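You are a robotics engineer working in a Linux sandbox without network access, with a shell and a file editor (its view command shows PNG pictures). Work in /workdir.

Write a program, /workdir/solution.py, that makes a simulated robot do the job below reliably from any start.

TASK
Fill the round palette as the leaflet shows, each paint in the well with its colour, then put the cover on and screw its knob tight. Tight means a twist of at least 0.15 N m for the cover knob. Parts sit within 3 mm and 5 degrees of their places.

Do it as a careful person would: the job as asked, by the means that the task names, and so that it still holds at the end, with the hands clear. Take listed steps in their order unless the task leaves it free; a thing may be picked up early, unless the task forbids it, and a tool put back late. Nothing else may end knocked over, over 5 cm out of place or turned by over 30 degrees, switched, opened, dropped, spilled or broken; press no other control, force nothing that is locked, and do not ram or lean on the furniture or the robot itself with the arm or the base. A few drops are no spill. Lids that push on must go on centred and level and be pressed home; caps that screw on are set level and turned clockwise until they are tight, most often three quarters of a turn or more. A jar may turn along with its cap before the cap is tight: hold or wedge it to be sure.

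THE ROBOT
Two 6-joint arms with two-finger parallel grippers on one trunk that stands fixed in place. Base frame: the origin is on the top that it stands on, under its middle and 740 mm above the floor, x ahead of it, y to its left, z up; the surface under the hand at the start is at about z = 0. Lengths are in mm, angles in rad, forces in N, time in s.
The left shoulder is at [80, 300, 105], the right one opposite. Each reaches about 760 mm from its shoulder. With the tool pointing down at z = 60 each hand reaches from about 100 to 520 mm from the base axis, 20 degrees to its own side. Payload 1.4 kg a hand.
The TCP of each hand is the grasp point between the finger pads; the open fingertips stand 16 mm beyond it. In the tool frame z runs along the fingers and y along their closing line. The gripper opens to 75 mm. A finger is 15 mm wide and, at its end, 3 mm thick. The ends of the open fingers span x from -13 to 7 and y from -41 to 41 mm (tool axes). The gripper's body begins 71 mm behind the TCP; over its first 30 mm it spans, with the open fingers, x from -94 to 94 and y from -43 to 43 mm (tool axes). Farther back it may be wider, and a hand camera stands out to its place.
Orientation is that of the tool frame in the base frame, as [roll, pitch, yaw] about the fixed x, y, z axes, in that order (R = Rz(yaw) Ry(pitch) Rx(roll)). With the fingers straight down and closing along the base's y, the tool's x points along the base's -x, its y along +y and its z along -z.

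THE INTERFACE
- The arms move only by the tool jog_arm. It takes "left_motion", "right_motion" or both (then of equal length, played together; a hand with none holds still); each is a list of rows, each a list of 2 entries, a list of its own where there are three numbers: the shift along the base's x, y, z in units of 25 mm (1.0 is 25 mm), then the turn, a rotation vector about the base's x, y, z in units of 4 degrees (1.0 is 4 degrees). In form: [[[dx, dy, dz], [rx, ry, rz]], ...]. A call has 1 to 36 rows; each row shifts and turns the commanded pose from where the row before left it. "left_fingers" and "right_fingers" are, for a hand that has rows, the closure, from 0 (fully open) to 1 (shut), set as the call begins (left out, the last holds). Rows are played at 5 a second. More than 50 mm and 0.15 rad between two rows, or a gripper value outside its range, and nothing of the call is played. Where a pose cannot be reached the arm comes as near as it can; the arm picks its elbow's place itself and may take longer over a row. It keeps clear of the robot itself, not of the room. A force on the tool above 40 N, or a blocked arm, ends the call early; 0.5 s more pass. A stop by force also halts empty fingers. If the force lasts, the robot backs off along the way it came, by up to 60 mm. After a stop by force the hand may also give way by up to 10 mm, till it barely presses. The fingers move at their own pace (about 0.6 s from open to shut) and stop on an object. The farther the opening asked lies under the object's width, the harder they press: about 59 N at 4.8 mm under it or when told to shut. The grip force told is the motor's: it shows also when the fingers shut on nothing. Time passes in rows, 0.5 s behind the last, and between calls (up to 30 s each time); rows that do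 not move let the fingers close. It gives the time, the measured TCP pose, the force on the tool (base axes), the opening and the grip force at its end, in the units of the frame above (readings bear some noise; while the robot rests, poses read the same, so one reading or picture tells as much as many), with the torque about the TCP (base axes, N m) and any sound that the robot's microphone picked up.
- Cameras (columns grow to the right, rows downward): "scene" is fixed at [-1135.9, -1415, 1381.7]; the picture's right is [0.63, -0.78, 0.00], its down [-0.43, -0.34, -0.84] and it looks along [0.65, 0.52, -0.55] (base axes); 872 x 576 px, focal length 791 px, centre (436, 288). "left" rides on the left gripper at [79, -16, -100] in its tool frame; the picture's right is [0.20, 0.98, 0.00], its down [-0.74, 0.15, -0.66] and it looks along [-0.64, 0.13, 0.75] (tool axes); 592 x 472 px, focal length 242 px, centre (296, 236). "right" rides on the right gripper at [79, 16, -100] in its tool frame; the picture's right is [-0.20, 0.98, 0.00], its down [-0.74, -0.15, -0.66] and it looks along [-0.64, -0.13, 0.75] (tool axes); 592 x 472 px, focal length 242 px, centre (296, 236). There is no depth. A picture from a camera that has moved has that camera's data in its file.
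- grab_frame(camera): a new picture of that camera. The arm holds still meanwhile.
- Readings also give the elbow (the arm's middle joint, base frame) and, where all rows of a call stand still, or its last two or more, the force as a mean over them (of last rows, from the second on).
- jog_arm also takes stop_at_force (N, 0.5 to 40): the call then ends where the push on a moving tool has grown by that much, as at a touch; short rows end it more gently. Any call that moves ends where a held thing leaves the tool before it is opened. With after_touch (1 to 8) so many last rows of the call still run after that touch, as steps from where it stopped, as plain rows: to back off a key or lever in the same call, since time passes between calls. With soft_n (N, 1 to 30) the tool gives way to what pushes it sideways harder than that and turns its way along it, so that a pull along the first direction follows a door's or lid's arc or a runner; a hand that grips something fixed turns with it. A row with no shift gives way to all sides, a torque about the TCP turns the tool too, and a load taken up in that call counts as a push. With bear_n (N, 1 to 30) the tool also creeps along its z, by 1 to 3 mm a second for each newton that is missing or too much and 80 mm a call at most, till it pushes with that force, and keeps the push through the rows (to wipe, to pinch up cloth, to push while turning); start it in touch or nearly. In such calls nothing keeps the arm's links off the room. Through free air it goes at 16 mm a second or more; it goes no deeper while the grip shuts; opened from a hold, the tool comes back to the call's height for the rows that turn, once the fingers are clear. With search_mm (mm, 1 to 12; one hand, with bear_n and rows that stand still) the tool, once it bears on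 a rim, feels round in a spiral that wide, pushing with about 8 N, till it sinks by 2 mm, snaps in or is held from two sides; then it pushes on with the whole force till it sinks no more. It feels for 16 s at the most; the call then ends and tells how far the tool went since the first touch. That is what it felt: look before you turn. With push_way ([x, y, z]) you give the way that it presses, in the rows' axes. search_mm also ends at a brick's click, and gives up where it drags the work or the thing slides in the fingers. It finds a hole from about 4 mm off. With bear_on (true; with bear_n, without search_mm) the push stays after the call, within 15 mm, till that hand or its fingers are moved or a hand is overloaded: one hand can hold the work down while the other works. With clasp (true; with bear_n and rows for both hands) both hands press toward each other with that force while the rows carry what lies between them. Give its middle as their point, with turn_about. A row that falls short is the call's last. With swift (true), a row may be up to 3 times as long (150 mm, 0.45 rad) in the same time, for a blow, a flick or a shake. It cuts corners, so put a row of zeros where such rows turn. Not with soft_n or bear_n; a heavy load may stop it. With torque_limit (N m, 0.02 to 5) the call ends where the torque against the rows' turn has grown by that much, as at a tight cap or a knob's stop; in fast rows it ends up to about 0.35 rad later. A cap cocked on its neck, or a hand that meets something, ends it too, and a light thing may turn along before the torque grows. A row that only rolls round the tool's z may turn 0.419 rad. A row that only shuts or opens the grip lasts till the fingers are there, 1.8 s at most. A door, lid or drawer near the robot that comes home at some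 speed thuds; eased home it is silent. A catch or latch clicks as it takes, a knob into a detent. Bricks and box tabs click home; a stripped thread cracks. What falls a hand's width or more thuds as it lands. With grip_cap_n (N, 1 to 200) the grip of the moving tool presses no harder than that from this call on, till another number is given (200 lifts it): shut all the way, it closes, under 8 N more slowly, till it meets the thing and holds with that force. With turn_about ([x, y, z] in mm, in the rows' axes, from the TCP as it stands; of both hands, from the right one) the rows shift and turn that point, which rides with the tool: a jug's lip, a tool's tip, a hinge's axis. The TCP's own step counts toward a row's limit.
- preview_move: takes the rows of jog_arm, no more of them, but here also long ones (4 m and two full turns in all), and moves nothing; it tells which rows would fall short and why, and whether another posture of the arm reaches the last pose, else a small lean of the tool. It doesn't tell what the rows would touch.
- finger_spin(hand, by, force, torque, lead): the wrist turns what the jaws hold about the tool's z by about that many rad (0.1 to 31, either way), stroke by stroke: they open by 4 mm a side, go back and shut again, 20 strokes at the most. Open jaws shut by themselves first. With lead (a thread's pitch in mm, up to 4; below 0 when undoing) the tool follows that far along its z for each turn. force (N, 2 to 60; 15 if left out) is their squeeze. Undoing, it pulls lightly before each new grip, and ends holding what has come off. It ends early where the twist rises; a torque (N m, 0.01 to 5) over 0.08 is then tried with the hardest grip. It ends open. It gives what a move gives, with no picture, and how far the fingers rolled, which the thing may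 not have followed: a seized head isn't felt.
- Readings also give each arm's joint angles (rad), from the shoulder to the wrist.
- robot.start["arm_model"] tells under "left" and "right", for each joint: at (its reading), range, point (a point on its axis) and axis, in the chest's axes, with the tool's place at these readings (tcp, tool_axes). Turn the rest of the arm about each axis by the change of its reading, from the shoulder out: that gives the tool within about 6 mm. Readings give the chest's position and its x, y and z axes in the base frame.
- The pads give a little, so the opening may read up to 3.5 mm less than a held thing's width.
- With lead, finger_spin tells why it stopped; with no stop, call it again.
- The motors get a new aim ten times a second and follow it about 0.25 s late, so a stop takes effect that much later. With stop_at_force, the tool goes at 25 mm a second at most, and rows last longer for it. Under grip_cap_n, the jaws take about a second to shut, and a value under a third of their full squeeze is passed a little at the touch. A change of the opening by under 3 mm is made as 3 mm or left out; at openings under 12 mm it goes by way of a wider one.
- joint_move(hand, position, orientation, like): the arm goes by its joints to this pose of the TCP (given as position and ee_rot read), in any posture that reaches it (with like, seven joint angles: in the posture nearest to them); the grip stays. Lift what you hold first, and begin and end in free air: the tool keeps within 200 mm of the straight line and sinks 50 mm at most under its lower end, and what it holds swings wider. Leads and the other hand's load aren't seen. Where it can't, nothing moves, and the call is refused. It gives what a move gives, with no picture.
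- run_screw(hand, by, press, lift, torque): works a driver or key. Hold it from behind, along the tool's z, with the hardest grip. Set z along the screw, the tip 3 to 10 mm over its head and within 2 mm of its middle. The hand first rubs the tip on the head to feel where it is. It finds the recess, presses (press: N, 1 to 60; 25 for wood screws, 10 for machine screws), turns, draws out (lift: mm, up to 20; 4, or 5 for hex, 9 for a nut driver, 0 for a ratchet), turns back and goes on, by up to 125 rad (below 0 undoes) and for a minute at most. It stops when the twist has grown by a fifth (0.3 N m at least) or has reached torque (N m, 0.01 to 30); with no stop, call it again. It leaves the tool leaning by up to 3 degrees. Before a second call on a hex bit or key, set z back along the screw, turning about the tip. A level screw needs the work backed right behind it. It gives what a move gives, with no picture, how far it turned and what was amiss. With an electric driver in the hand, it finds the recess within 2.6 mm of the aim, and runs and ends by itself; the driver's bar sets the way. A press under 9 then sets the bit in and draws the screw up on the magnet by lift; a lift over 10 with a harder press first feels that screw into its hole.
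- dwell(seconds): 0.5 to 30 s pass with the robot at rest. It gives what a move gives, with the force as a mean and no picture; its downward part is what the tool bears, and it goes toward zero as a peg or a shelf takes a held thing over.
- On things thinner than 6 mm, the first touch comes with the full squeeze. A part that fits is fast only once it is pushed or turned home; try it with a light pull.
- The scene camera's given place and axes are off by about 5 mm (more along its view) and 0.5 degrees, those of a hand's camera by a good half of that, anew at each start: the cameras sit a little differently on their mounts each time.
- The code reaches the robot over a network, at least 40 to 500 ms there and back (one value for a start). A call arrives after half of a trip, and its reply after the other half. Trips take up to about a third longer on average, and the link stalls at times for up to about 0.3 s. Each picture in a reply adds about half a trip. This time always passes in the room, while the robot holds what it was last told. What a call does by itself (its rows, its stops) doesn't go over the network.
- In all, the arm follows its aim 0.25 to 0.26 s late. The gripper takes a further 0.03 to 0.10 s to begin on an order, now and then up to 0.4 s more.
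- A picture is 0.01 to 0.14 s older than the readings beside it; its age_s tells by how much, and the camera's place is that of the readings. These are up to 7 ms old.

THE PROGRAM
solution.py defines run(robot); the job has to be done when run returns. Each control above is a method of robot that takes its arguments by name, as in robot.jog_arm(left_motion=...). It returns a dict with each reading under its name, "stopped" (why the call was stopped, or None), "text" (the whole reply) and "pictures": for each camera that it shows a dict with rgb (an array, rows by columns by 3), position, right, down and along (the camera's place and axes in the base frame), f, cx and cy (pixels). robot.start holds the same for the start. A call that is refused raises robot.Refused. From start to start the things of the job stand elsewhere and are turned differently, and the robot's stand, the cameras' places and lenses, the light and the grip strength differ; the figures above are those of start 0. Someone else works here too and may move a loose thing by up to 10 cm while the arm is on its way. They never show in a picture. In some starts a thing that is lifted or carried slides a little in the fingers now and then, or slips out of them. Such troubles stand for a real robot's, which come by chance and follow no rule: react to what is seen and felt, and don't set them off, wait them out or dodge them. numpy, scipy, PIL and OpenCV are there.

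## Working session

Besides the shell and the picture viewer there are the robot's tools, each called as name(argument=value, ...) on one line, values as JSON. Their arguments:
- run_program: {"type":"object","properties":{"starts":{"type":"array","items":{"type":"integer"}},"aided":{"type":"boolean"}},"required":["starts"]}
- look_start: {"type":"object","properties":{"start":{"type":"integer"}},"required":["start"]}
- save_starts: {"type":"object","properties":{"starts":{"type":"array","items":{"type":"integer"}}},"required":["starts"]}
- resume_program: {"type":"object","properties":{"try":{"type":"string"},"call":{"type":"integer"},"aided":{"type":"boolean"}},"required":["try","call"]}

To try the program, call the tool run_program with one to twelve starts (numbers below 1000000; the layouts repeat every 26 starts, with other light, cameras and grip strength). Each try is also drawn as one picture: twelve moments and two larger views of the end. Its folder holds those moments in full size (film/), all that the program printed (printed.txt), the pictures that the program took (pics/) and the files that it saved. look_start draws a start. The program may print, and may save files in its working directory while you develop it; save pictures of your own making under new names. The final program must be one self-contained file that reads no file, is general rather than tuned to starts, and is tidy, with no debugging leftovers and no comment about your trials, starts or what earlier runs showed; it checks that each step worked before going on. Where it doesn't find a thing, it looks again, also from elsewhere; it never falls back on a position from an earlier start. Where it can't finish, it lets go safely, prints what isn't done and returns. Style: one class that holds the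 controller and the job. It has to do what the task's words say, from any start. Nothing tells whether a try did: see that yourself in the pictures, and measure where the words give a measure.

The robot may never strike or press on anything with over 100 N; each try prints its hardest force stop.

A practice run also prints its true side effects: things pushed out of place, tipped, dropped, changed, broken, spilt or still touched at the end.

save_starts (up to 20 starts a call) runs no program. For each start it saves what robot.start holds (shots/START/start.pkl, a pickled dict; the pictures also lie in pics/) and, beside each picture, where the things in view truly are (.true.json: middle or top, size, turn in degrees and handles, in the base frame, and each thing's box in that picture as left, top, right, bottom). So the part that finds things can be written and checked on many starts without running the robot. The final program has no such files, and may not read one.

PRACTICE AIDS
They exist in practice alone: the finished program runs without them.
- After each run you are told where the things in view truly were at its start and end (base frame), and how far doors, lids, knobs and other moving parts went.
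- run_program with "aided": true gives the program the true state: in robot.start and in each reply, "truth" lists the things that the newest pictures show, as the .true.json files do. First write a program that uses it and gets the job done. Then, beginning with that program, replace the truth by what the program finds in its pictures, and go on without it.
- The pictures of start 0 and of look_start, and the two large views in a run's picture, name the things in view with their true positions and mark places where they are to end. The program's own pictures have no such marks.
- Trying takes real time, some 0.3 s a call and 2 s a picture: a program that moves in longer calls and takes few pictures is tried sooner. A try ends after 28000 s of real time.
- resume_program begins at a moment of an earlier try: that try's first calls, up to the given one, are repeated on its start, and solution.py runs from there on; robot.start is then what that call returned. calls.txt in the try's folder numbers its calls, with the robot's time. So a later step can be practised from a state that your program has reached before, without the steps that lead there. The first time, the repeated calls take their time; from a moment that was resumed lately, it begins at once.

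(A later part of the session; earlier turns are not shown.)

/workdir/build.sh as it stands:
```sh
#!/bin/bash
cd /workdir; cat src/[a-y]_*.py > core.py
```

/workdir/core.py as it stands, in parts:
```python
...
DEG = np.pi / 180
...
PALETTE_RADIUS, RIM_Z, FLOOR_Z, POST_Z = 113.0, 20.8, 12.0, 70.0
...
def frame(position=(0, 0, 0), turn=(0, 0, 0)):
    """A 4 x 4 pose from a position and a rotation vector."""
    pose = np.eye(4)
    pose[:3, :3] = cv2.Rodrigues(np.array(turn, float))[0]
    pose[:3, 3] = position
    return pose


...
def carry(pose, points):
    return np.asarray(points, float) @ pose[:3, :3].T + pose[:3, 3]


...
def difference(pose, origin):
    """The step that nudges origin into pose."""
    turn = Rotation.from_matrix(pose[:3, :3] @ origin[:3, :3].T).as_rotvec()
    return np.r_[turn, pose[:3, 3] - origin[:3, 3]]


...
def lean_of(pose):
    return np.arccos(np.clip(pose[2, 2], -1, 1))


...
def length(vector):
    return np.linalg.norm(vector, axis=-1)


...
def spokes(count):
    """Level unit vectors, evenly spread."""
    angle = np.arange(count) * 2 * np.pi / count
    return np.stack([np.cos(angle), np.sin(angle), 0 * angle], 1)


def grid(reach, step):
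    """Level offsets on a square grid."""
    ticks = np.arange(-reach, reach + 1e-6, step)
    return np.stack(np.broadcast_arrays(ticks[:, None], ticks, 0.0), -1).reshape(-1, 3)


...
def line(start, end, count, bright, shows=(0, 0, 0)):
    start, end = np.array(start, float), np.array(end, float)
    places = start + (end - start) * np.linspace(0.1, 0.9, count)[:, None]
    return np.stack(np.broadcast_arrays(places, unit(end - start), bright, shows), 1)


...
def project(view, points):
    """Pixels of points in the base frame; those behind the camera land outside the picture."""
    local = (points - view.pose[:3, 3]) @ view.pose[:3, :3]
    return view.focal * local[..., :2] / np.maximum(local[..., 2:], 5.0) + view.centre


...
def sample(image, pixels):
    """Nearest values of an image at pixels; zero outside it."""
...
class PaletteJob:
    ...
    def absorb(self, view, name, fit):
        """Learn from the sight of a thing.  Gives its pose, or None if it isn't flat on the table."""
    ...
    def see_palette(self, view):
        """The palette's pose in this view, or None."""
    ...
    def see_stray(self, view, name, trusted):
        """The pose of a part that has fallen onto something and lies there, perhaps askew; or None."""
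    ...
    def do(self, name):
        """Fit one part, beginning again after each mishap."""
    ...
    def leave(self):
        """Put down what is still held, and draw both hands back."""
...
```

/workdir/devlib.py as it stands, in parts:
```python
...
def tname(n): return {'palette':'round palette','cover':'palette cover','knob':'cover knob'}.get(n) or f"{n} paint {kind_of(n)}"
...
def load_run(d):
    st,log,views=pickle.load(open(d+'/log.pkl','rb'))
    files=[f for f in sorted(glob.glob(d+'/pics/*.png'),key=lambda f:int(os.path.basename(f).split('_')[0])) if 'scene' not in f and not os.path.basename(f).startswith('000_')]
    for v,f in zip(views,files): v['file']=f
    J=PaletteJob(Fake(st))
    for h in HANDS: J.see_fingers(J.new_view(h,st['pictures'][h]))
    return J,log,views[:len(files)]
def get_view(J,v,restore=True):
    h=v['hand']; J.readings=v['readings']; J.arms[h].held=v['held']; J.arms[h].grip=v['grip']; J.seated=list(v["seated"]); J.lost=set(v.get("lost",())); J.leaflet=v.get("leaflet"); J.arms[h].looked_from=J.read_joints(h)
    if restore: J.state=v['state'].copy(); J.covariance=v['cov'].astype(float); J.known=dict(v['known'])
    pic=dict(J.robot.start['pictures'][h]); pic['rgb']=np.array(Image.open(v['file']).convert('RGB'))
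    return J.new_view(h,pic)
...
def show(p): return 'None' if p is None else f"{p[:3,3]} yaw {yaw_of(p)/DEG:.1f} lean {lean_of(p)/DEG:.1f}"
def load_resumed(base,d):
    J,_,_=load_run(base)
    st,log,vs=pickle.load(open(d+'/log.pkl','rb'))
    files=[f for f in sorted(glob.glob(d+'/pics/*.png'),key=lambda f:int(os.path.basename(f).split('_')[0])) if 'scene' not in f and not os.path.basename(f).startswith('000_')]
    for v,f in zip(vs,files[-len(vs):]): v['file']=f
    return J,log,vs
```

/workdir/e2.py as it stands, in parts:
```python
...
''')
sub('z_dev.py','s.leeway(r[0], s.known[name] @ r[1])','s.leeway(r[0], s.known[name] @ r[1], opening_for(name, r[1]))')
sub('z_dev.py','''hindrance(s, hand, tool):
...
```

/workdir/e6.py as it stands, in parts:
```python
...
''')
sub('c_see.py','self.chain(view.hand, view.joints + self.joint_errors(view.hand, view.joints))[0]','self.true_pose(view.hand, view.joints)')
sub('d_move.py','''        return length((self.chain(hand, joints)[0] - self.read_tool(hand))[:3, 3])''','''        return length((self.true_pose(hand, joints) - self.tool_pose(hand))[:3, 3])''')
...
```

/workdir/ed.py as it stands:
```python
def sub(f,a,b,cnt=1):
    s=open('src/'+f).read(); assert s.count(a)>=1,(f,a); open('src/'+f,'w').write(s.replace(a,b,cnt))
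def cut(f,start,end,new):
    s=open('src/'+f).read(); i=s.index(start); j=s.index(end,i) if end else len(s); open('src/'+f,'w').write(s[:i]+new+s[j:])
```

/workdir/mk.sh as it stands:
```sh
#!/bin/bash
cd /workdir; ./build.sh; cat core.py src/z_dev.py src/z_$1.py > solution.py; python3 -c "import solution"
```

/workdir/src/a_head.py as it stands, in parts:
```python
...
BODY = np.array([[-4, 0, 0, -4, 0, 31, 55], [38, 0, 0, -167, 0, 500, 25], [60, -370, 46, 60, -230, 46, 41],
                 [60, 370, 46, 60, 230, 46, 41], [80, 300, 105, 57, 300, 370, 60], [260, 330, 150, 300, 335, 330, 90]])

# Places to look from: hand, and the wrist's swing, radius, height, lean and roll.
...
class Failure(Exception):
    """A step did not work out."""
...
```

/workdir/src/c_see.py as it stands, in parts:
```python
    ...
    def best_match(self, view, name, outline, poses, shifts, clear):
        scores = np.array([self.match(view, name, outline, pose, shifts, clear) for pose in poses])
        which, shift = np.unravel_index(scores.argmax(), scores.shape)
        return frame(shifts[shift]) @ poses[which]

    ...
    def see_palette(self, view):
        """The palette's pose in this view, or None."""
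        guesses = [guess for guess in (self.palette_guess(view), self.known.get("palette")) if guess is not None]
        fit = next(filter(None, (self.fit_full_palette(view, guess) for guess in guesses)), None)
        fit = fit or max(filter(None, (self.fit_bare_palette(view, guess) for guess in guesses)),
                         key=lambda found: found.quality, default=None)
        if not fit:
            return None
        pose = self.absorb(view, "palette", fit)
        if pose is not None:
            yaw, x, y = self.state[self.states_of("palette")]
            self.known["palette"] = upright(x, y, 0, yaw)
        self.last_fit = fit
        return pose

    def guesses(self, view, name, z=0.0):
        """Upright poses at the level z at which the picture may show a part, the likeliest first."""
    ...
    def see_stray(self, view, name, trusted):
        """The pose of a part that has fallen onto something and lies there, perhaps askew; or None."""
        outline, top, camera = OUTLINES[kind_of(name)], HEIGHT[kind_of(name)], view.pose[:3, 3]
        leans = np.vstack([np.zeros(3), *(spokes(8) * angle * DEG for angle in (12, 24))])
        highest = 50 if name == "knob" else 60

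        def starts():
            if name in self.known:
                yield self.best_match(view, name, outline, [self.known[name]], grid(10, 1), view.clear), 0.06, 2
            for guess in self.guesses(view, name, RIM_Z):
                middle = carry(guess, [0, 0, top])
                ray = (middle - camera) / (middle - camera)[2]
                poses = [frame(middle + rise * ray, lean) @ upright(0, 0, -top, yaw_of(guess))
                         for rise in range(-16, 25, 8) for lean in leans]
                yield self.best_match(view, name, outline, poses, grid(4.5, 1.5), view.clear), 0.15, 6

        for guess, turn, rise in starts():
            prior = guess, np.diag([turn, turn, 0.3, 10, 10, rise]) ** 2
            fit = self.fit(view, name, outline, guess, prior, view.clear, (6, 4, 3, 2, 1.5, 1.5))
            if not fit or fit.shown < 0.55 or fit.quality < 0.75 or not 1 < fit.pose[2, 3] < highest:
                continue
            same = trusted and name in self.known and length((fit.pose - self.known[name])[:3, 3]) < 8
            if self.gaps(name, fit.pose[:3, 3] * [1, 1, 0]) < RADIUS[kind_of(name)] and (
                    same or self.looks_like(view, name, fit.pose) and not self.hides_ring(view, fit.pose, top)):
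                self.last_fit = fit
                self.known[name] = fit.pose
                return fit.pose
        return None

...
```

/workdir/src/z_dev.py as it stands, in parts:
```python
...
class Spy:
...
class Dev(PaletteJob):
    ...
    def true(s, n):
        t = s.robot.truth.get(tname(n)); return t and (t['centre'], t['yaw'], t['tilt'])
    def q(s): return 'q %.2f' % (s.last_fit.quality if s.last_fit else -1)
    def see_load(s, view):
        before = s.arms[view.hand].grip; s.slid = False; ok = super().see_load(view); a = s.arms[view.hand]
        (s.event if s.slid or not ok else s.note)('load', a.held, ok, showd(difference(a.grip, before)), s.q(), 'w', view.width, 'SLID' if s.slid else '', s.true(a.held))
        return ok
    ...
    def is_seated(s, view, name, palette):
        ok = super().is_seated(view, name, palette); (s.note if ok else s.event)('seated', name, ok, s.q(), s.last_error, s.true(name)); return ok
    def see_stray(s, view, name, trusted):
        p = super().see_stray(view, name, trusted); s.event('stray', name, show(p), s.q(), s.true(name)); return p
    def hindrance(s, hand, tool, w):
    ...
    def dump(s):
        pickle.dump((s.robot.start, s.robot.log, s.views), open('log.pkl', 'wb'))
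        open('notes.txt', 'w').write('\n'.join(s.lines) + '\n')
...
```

View /workdir/tmp/a.png

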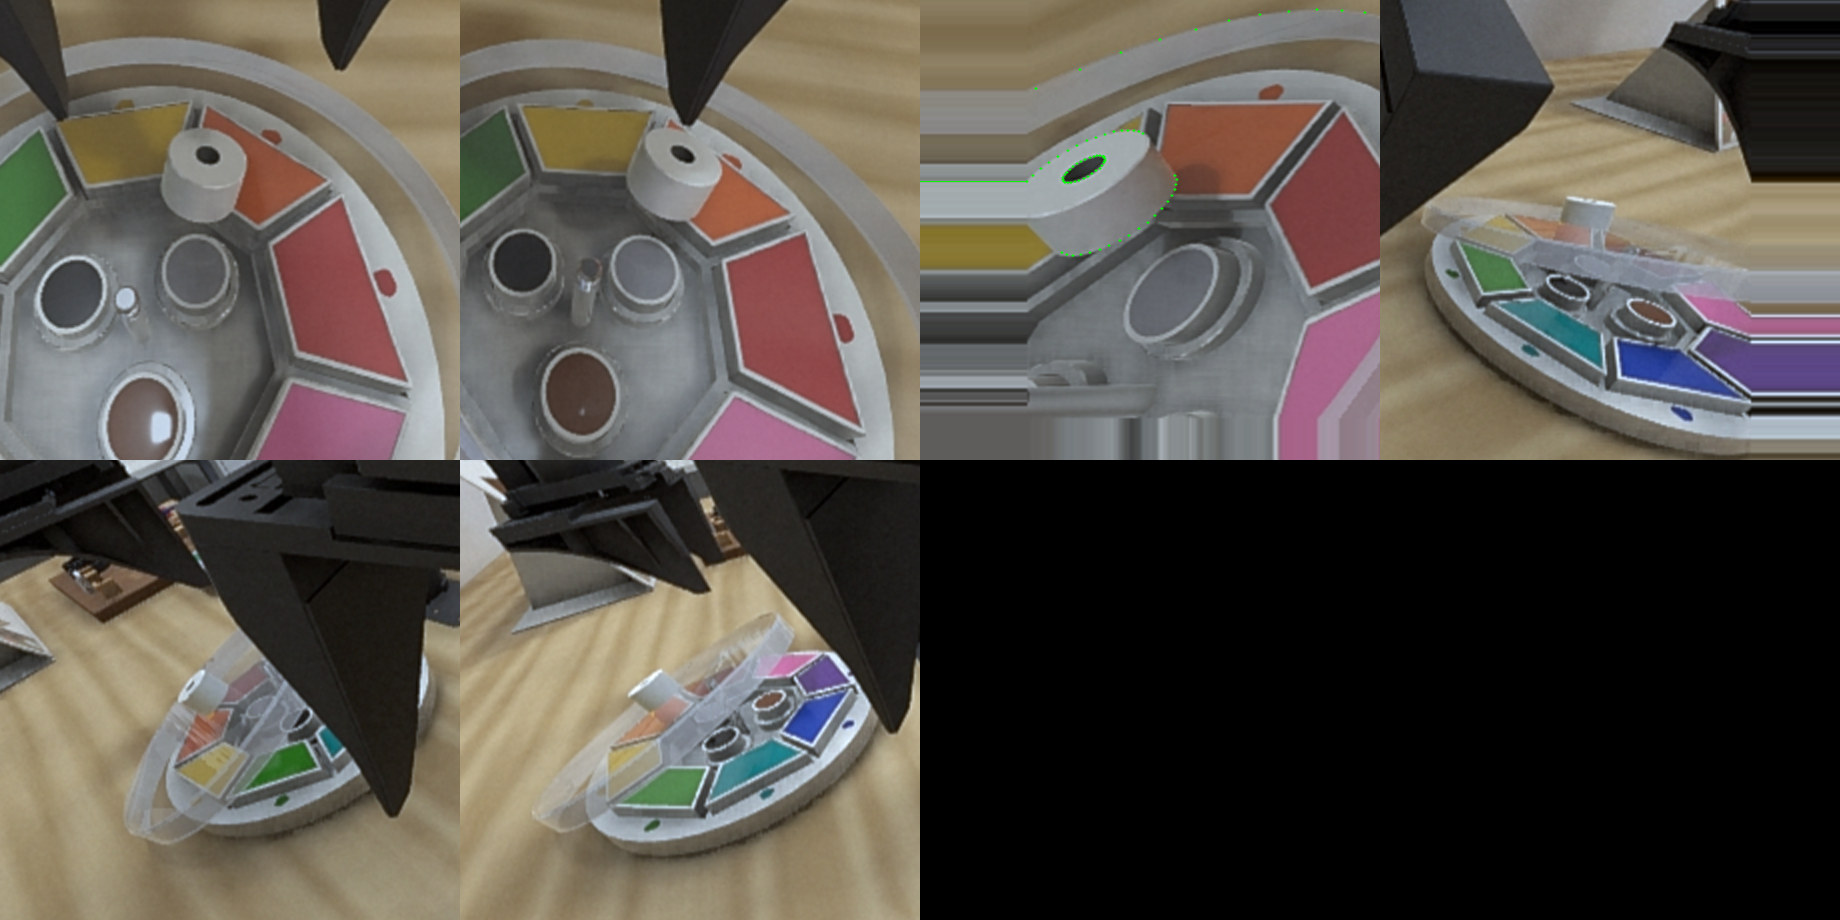

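```bash
cd /workdir && cat > dev57.py <<'E'
import sys,time
from devlib import *
cases=[('023_start45','027_start45',20,40),('023_start45','028_start45',20,24),('023_start48','030_start48',18,22),('023_start46','031_start46',20,104),('023_start50','032_start50',20,26),('023_start51','033_start51',18,24),('023_start42','034_start42',22,28)]
for base,d,lo,hi in cases:
    J,log,vs=load_resumed('runs/'+base,'runs/'+d)
    T=[r['truth'] for n,_,_,r in log if n<=lo and r.get('truth')]
    t=[x for tt in T for x in tt if x['name']==tname('cover')][-1]; c=np.array(t['centre'])
    out=[]
    for v in vs:
        if lo<=v['n']<=hi and v['hand']=='right' and not v['held']:
            view=get_view(J,v); J.known.pop('cover',None)
            px=project(view,c+[0,0,15])
            if not sample(view.clear,px[None])[0]: continue
            t0=time.time(); J.last_fit=None; p=J.see_stray(view,'cover',False)
            out.append(f"{v['n']}:"+('-' if p is None else '%.2f/%.0f/%.0f'%(J.last_fit.quality,lean_of(p)/DEG,p[2,3]))+'(%.1fs)'%(time.time()-t0))
    print(d,t['tilt'],' '.join(out))
E
python3 dev57.py
```

```text
027_start45 9 20:0.89/9/17(0.6s) 22:0.85/10/13(0.6s) 24:0.96/9/16(0.5s) 28:-(1.1s) 30:0.97/8/14(0.5s) 32:0.96/9/15(0.6s) 36:-(1.2s) 38:-(1.1s)
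028_start45 19 20:-(1.2s) 22:0.90/18/34(0.6s) 24:-(1.1s)
030_start48 10 18:-(1.1s) 20:0.78/9/16(0.6s) 22:-(1.1s)
031_start46 21 20:-(1.2s) 22:-(1.2s) 24:0.85/20/35(0.6s) 63:-(1.2s) 65:0.85/20/34(0.6s) 104:-(1.2s)
032_start50 22 20:-(1.2s) 22:-(1.2s) 24:-(1.3s) 26:0.82/22/40(0.6s)
033_start51 16 18:-(1.2s) 20:-(1.2s) 22:0.81/16/29(0.6s) 24:-(1.2s)
034_start42 22 22:0.85/23/42(0.7s) 24:-(1.2s) 26:-(1.2s) 28:-(1.2s)
```

```bash
cd /workdir && cat > e7.py <<'E'
from ed import *
cut('c_see.py','''        leans = np.vstack([np.zeros(3), *(spokes(8)''','''            if not fit or fit.shown < 0.55 or fit.quality < 0.75 or not 1 <''','''        highest = 50 if name == "knob" else 60

        def starts():
            if name in self.known:
                yield self.best_match(view, name, outline, [self.known[name]], grid(10, 1), view.clear), 0.06, 2
            for guess in self.guesses(view, name, RIM_Z):
                for step in (1, 0.4, 0.15):
                    middle = carry(guess, [0, 0, top])
                    leans = np.vstack([np.zeros(3), 12 * DEG * spokes(6), 24 * DEG * spokes(12)])
                    rises = np.outer([-16, -8, 0, 8, 16, 24], (middle - camera) / (middle - camera)[2])
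                    poses = [frame(middle + step * rise, step * lean) @ frame(-middle) @ guess
                             for rise in rises for lean in leans]
                    guess = self.best_match(view, name, outline, poses, step * grid(3, 1.5), view.clear)
                yield guess, 0.15, 6

        for guess, turn, rise in starts():
            prior = guess, np.diag([turn, turn, 0.3, 10, 10, rise]) ** 2
            fit = self.fit(view, name, outline, guess, prior, view.clear, (6, 4, 3, 2, 1.5, 1.5))
''')
E
cp src/c_see.py tmp/c_see.bak; PYTHONPATH=. python3 e7.py && ./build.sh && python3 dev57.py
```

```text
027_start45 9 20:0.95/9/18(0.7s) 22:0.85/10/13(0.7s) 24:0.96/9/16(0.6s) 28:-(1.8s) 30:0.97/8/14(0.6s) 32:0.96/9/15(0.7s) 36:-(1.8s) 38:-(1.7s)
028_start45 19 20:0.95/19/36(0.7s) 22:0.89/18/33(0.6s) 24:0.95/19/34(0.6s)
030_start48 10 18:0.77/10/19(0.6s) 20:0.77/9/16(0.7s) 22:-(1.6s)
031_start46 21 20:0.91/21/39(0.8s) 22:0.85/21/39(0.6s) 24:0.86/20/35(0.6s) 63:0.87/21/39(0.6s) 65:0.85/20/34(0.6s) 104:-(1.7s)
032_start50 22 20:0.76/22/41(0.7s) 22:0.80/22/43(0.7s) 24:0.76/22/39(0.9s) 26:0.81/22/41(0.7s)
033_start51 16 18:0.80/16/32(0.7s) 20:-(1.8s) 22:0.81/16/29(0.6s) 24:-(1.7s)
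034_start42 22 22:0.87/23/41(0.6s) 24:0.93/22/41(0.6s) 26:0.92/22/42(0.6s) 28:0.83/22/42(0.6s)
```

```bash
cd /workdir && cat > dev58.py <<'E'
import sys,time,re
from devlib import *
tot={}
for d in sorted(glob.glob('runs/026_*'))+sorted(glob.glob('runs/02[8]_*'))+sorted(glob.glob('runs/03[0-4]_*')):
    notes=open(d+'/notes.txt').read()
    st=pickle.load(open(d+'/log.pkl','rb'))[0]
    J,log,vs=load_run(d) if st else load_resumed('runs/023_start'+d.split('start')[1],d)
    old={(int(n),nm):(r!='N') for n,nm,r in re.findall(r'\[(\d+) t=\d+\] !! stray (\w+) (.)',notes)}
    cnt=0; line=[]
    for v in vs:
        for nm in v['lost']:
            if (v['n'],nm) in old and nm!='cover' and (old[v['n'],nm] or cnt<6):
                cnt+=not old[v['n'],nm]
                view=get_view(J,v); J.see_palette(view); J.known.pop(nm,None)
                p=J.see_stray(view,nm,False); k=(old[v['n'],nm],p is not None); tot[k]=tot.get(k,0)+1
                if k[0]!=k[1]:
                    T=[x for n,_,_,r in log if n<=v['n'] and r.get('truth') for x in r['truth'] if x['name']==tname(nm)][-1]
                    line.append(f"{v['n']} {nm} old {k[0]} new {show(p)} true {T['centre']} {T['tilt']}")
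    print(d,*line,sep='\n   ')
print(tot)
E
python3 dev58.py
```

```text
runs/026_start0
   50 grey old True new None true [341.0, -246.0, 31.0] 0
   52 grey old True new None true [341.0, -246.0, 31.0] 0
   54 grey old True new None true [341.0, -246.0, 31.0] 0
   56 grey old True new None true [341.0, -246.0, 31.0] 0
runs/026_start1
runs/026_start13
   70 grey old False new [ 305.14 -208.36   33.46] yaw -0.0 lean 7.3 true [422.0, -192.0, 26.0] 90
   158 grey old True new None true [422.0, -192.0, 26.0] 90
runs/026_start20
runs/026_start28
   52 grey old True new None true [360.0, -233.0, 31.0] 0
   54 grey old True new None true [360.0, -233.0, 31.0] 0
   56 grey old True new None true [360.0, -233.0, 31.0] 0
runs/026_start4
runs/028_start45
   92 knob old True new None true [332.0, -202.0, 52.0] 36
runs/030_start48
runs/031_start46
runs/032_start50
runs/033_start51
runs/034_start42
{(True, True): 38, (True, False): 9, (False, False): 47, (False, True): 1}
```

```bash
cd /workdir && cp src/c_see.py tmp/c_see.new && cp tmp/c_see.bak src/c_see.py && ./build.sh && python3 dev58.py; cp tmp/c_see.new src/c_see.py && ./build.sh
```

```text
runs/026_start0
   50 grey old True new None true [341.0, -246.0, 31.0] 0
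   52 grey old True new None true [341.0, -246.0, 31.0] 0
   54 grey old True new None true [341.0, -246.0, 31.0] 0
   56 grey old True new None true [341.0, -246.0, 31.0] 0
runs/026_start1
runs/026_start13
runs/026_start20
runs/026_start28
   52 grey old True new None true [360.0, -233.0, 31.0] 0
   54 grey old True new None true [360.0, -233.0, 31.0] 0
   56 grey old True new None true [360.0, -233.0, 31.0] 0
runs/026_start4
runs/028_start45
   92 knob old True new None true [332.0, -202.0, 52.0] 36
runs/030_start48
runs/031_start46
runs/032_start50
runs/033_start51
runs/034_start42
{(True, True): 39, (True, False): 8, (False, False): 48}
```

```bash
cd /workdir && cat > e7.py <<'E'
from ed import *
import re
s=open('src/c_see.py').read()
s=re.sub(r' *self\.last_fit = fit\n','',s); s=re.sub(r' *self\.last_error = error\n','',s); s=re.sub(r' *self\.slid = True\n','',s)
open('src/c_see.py','w').write(s)
sub('z_dev.py','''    def see_load(s, view):
        before = s.arms[view.hand].grip; s.slid = False; ok = super().see_load(view); a = s.arms[view.hand]
''','''    def fit(s, *a, **k):
        s.last_fit = super().fit(*a, **k); return s.last_fit
    def see_load(s, view):
        before = s.arms[view.hand].grip; ok = super().see_load(view); a = s.arms[view.hand]
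        s.slid = length(difference(a.grip, before) * [30, 30, 0, 1, 1, 1]) > 2.5
''')
sub('z_dev.py',"s.q(), s.last_error, s.true(name))","s.q(), s.true(name))")
E
PYTHONPATH=. python3 e7.py && ./build.sh && awk 'length>116{print FILENAME": "FNR": "length}' src/[a-h]_*.py; grep -n "last_\|slid" core.py; python3 -m pyflakes core.py 2>&1 | head; wc core.py
```

```text
src/a_head.py: 79: 119
1015:            slid = fitted(self.best_match(view, name, outline, poses, shifts, clear),
1017:            if slid and slid.quality > max(quality + 0.2, 0.6):
1018:                fit = slid
1396:    def plan_slide(self):
1490:    def slide_palette(self):
1492:        hand, hold, shift = self.plan_slide()
1555:                self.slide_palette()
python3.13: No module named pyflakes
 1804 11141 91365 core.py
```

```bash
cd /workdir && cat > e7.py <<'E'
from ed import *
sub('a_head.py','''                 [60, 370, 46, 60, 230, 46, 41], [80, 300, 105, 57, 300, 370, 60], [260, 330, 150, 300, 335, 330, 90]])''','''                 [60, 370, 46, 60, 230, 46, 41], [80, 300, 105, 57, 300, 370, 60],
                 [260, 330, 150, 300, 335, 330, 90]])''')
sub('c_see.py','''        pose = self.absorb(view, "palette", fit)
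''','''        pose = self.absorb(view, "palette", fit)
''')
E
PYTHONPATH=. python3 e7.py
cat > src/z_reent.py <<'E'
class Reentry(Dev):
    def go_back(s, z, yaws):
        s.strokes += 1
        if s.strokes in (1, 5): raise Failure('test stop with closed fingers')
        super().go_back(z, yaws)
        if s.strokes in (3, 10): raise Failure('test stop with open fingers')
def run(robot):
    import glob
    def off(d):
        cp = pickle.load(open(d, 'rb'))
        return length(np.array(robot.start['pictures']['right']['position']) - (frame(cp['readings']['right_position'], Rotation.from_euler('xyz', cp['readings']['right_ee_rot']).as_rotvec()) @ cp['arms']['right'].mount)[:3, 3])
    d = min(glob.glob('/workdir/runs/023_start*/cp_cover.pkl'), key=off); cp = pickle.load(open(d, 'rb'))
    J = Reentry.__new__(Reentry); J.__dict__.update(cp); J.robot = Spy(robot); J.robot.start = None; J.CP = False; J.strokes = 0
    try:
        J.do('cover'); J.do('knob'); print('done'); J.leave()
    except Failure as e: print('FAILED', e)
    finally:
        J.dump()
E
./mk.sh reent
```

```text
(no output)
```

resume_program(try="023_start51", call=296, aided=true)

```text
start 51: the program ran to its end; ended at 878 s after 178 calls; force stops 0; side effects: none; picture: runs/035_start51/film.png
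truly, at the start (base frame, mm): round palette middle [380.0, -191.0, 35.0], turned -92.0 degrees; blue paint pan middle [211.0, -33.0, 10.0], turned 17.0 degrees; red paint pan middle [385.0, -15.0, 10.0], turned 1.0 degrees; green paint pan middle [448.0, -20.0, 10.0], turned 7.0 degrees; yellow paint pan middle [299.0, 4.0, 10.0], turned 29.0 degrees; purple paint pan middle [385.0, 77.0, 10.0], turned 6.0 degrees; orange paint pan middle [516.0, 78.0, 10.0], turned -10.0 degrees; teal paint pan middle [163.0, 147.0, 10.0], turned 13.0 degrees; pink paint pan middle [342.0, 182.0, 10.0], turned -6.0 degrees; black paint pot middle [204.0, -338.0, 10.0], turned -73.0 degrees; brown paint pot middle [146.0, -406.0, 10.0], turned -94.0 degrees; palette cover middle [401.0, -444.0, 18.0], turned -87.0 degrees; cover knob middle [483.0, 207.0, 9.0], turned -114.0 degrees; palette leaflet middle [644.0, -194.0, 133.0], turned -92.0 degrees; saucer middle [57.0, -535.0, 14.0], turned -90.0 degrees
truly, at the end (base frame, mm): round palette middle [380.0, -191.0, 35.0], turned -92.0 degrees; blue paint pan middle [329.0, -137.0, 22.0], turned 133.0 degrees; red paint pan middle [377.0, -265.0, 22.0], turned -92.0 degrees; green paint pan middle [434.0, -140.0, 22.0], turned 43.0 degrees; yellow paint pan middle [454.0, -194.0, 22.0], turned -2.0 degrees; purple paint pan middle [306.0, -188.0, 22.0], turned 178.0 degrees; orange paint pan middle [430.0, -245.0, 22.0], turned -47.0 degrees; teal paint pan middle [382.0, -117.0, 22.0], turned 88.0 degrees; pink paint pan middle [326.0, -241.0, 22.0], turned -137.0 degrees; grey paint pot middle [394.0, -216.0, 22.0], turned -168.0 degrees; black paint pot middle [395.0, -167.0, 22.0], turned 14.0 degrees; brown paint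 pot middle [351.0, -189.0, 22.0], turned -18.0 degrees; palette cover middle [380.0, -191.0, 39.0], turned -43.0 degrees; cover knob middle [380.0, -191.0, 66.0], turned 138.0 degrees; saucer middle [57.0, -535.0, 14.0], turned -90.0 degrees; unfinished study middle [82.0, -680.0, 33.0], turned -90.0 degrees
Trouble with the knob: test stop with closed fingers.
Trouble with the knob: test stop with open fingers.
Trouble with the knob: test stop with closed fingers.
Trouble with the knob: test stop with open fingers.
done
```

```bash
cd /workdir && grep -E 'knob z|twist|recover' runs/035_start51/notes.txt | cut -c1-170; ./mk.sh full
```

```text
[68 t=626] twist 1.79 True [-0.07, -0.01, 0.07] [2.0, 0.3, 2.5] 54.3
[68 t=626] !! recover knob ([380.0, -191.0, 73.0], 54.0, 0)
[73 t=632] !! recovered None ([380.0, -191.0, 73.0], 54.0, 0)
[75 t=638] knob z 64.22198369448671 q 0.71 ([380.0, -191.0, 73.0], 54.0, 0) ([380.0, -191.0, 35.0], -92.0, 0)
[79 t=643] knob z 64.53782395066852 q 0.71 ([380.0, -191.0, 73.0], 54.0, 0) ([380.0, -191.0, 35.0], -92.0, 0)
[81 t=651] twist 3.66 True [-0.19, 0.09, 0.04] [3.2, 0.4, 3.4] 55.5
[84 t=661] !! recover knob ([380.0, -191.0, 73.0], -157.0, 0)
[89 t=666] !! recovered None ([380.0, -191.0, 73.0], -157.0, 0)
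[91 t=667] knob z 63.34230861793079 q 0.72 ([380.0, -191.0, 73.0], -157.0, 0) ([380.0, -191.0, 35.0], -92.0, 0)
[95 t=672] knob z 63.607060889467725 q 0.75 ([380.0, -191.0, 73.0], -157.0, 0) ([380.0, -191.0, 35.0], -92.0, 0)
[97 t=680] twist 3.67 True [-0.01, 0.11, 0.01] [-0.4, 0.2, 2.9] 54.7
[97 t=680] !! recover knob ([380.0, -191.0, 72.0], -8.0, 0)
[102 t=685] !! recovered None ([380.0, -191.0, 72.0], -8.0, 0)
[104 t=692] knob z 62.80529248650846 q 0.66 ([380.0, -191.0, 72.0], -8.0, 0) ([380.0, -191.0, 35.0], -92.0, 0)
[108 t=696] knob z 62.958223433436096 q 0.71 ([380.0, -191.0, 72.0], -8.0, 0) ([380.0, -191.0, 35.0], -92.0, 0)
[110 t=705] twist 3.67 True [-0.12, 0.27, 0.09] [5.0, 0.3, 2.9] 54.9
[114 t=714] knob z 62.315693554048 q 0.66 ([380.0, -191.0, 71.0], 142.0, 0) ([380.0, -191.0, 35.0], -92.0, 0)
[116 t=723] twist 3.67 True [-0.07, -0.22, 0.03] [2.6, 0.5, 4.5] 55.1
[120 t=732] knob z 61.5277590788073 q 0.68 ([380.0, -191.0, 71.0], -67.0, 0) ([380.0, -191.0, 35.0], -92.0, 0)
[122 t=741] twist 3.67 True [-0.07, 0.16, 0.07] [4.3, 0.9, 3.5] 55.5
[126 t=751] knob z 60.72433431980349 q 0.65 ([380.0, -191.0, 70.0], 82.0, 0) ([380.0, -191.0, 35.0], -92.0, 0)
[128 t=759] twist 3.67 True [-0.04, 0.0, 0.02] [3.1, 0.1, 0.2] 55.3
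[131 t=769] !! recover knob ([380.0, -191.0, 69.0], -129.0, 0)
[136 t=774] !! recovered None ([380.0, -191.0, 69.0], -129.0, 0)
[138 t=776] knob z 59.6075613701119 q 0.79 ([380.0, -191.0, 69.0], -129.0, 0) ([380.0, -191.0, 35.0], -92.0, 0)
[142 t=780] knob z 59.972252992020366 q 0.65 ([380.0, -191.0, 69.0], -129.0, 0) ([380.0, -191.0, 35.0], -92.0, 0)
[144 t=788] twist 3.66 True [-0.04, -0.19, 0.07] [-0.9, 0.3, 1.8] 54.9
[148 t=798] knob z 59.34509093181334 q 0.63 ([380.0, -191.0, 68.0], 21.0, 0) ([380.0, -191.0, 35.0], -92.0, 0)
[150 t=807] twist 3.67 True [-0.09, -0.26, 0.08] [-1.6, 0.1, 1.0] 54.6
[154 t=817] knob z 58.579695631912806 q 0.71 ([380.0, -191.0, 68.0], 172.0, 0) ([380.0, -191.0, 35.0], -92.0, 0)
[157 t=830] twist 3.66 True [-0.07, -0.24, 0.05] [3.1, 1.5, 2.8] 54.8
[161 t=840] knob z 57.90707911867003 q 0.69 ([380.0, -191.0, 67.0], -37.0, 0) ([380.0, -191.0, 35.0], -92.0, 0)
[164 t=853] twist 3.67 False [-0.08, 0.46, 0.09] [1.3, -0.7, 0.6] 54.6
[165 t=854] twist 0.06 True [0.03, -0.11, 0.3] [1.9, 0.5, 2.7] 54.9
[166 t=856] twist 0.08 True [0.13, 0.08, 0.47] [1.0, -0.5, 1.9] 54.2
[166 t=856] !! takes twist True friction 0.07 read 0.47
[170 t=865] knob z 57.39640888340024 q 0.78 ([380.0, -191.0, 66.0], 138.0, 0) ([380.0, -191.0, 35.0], -92.0, 0)
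```

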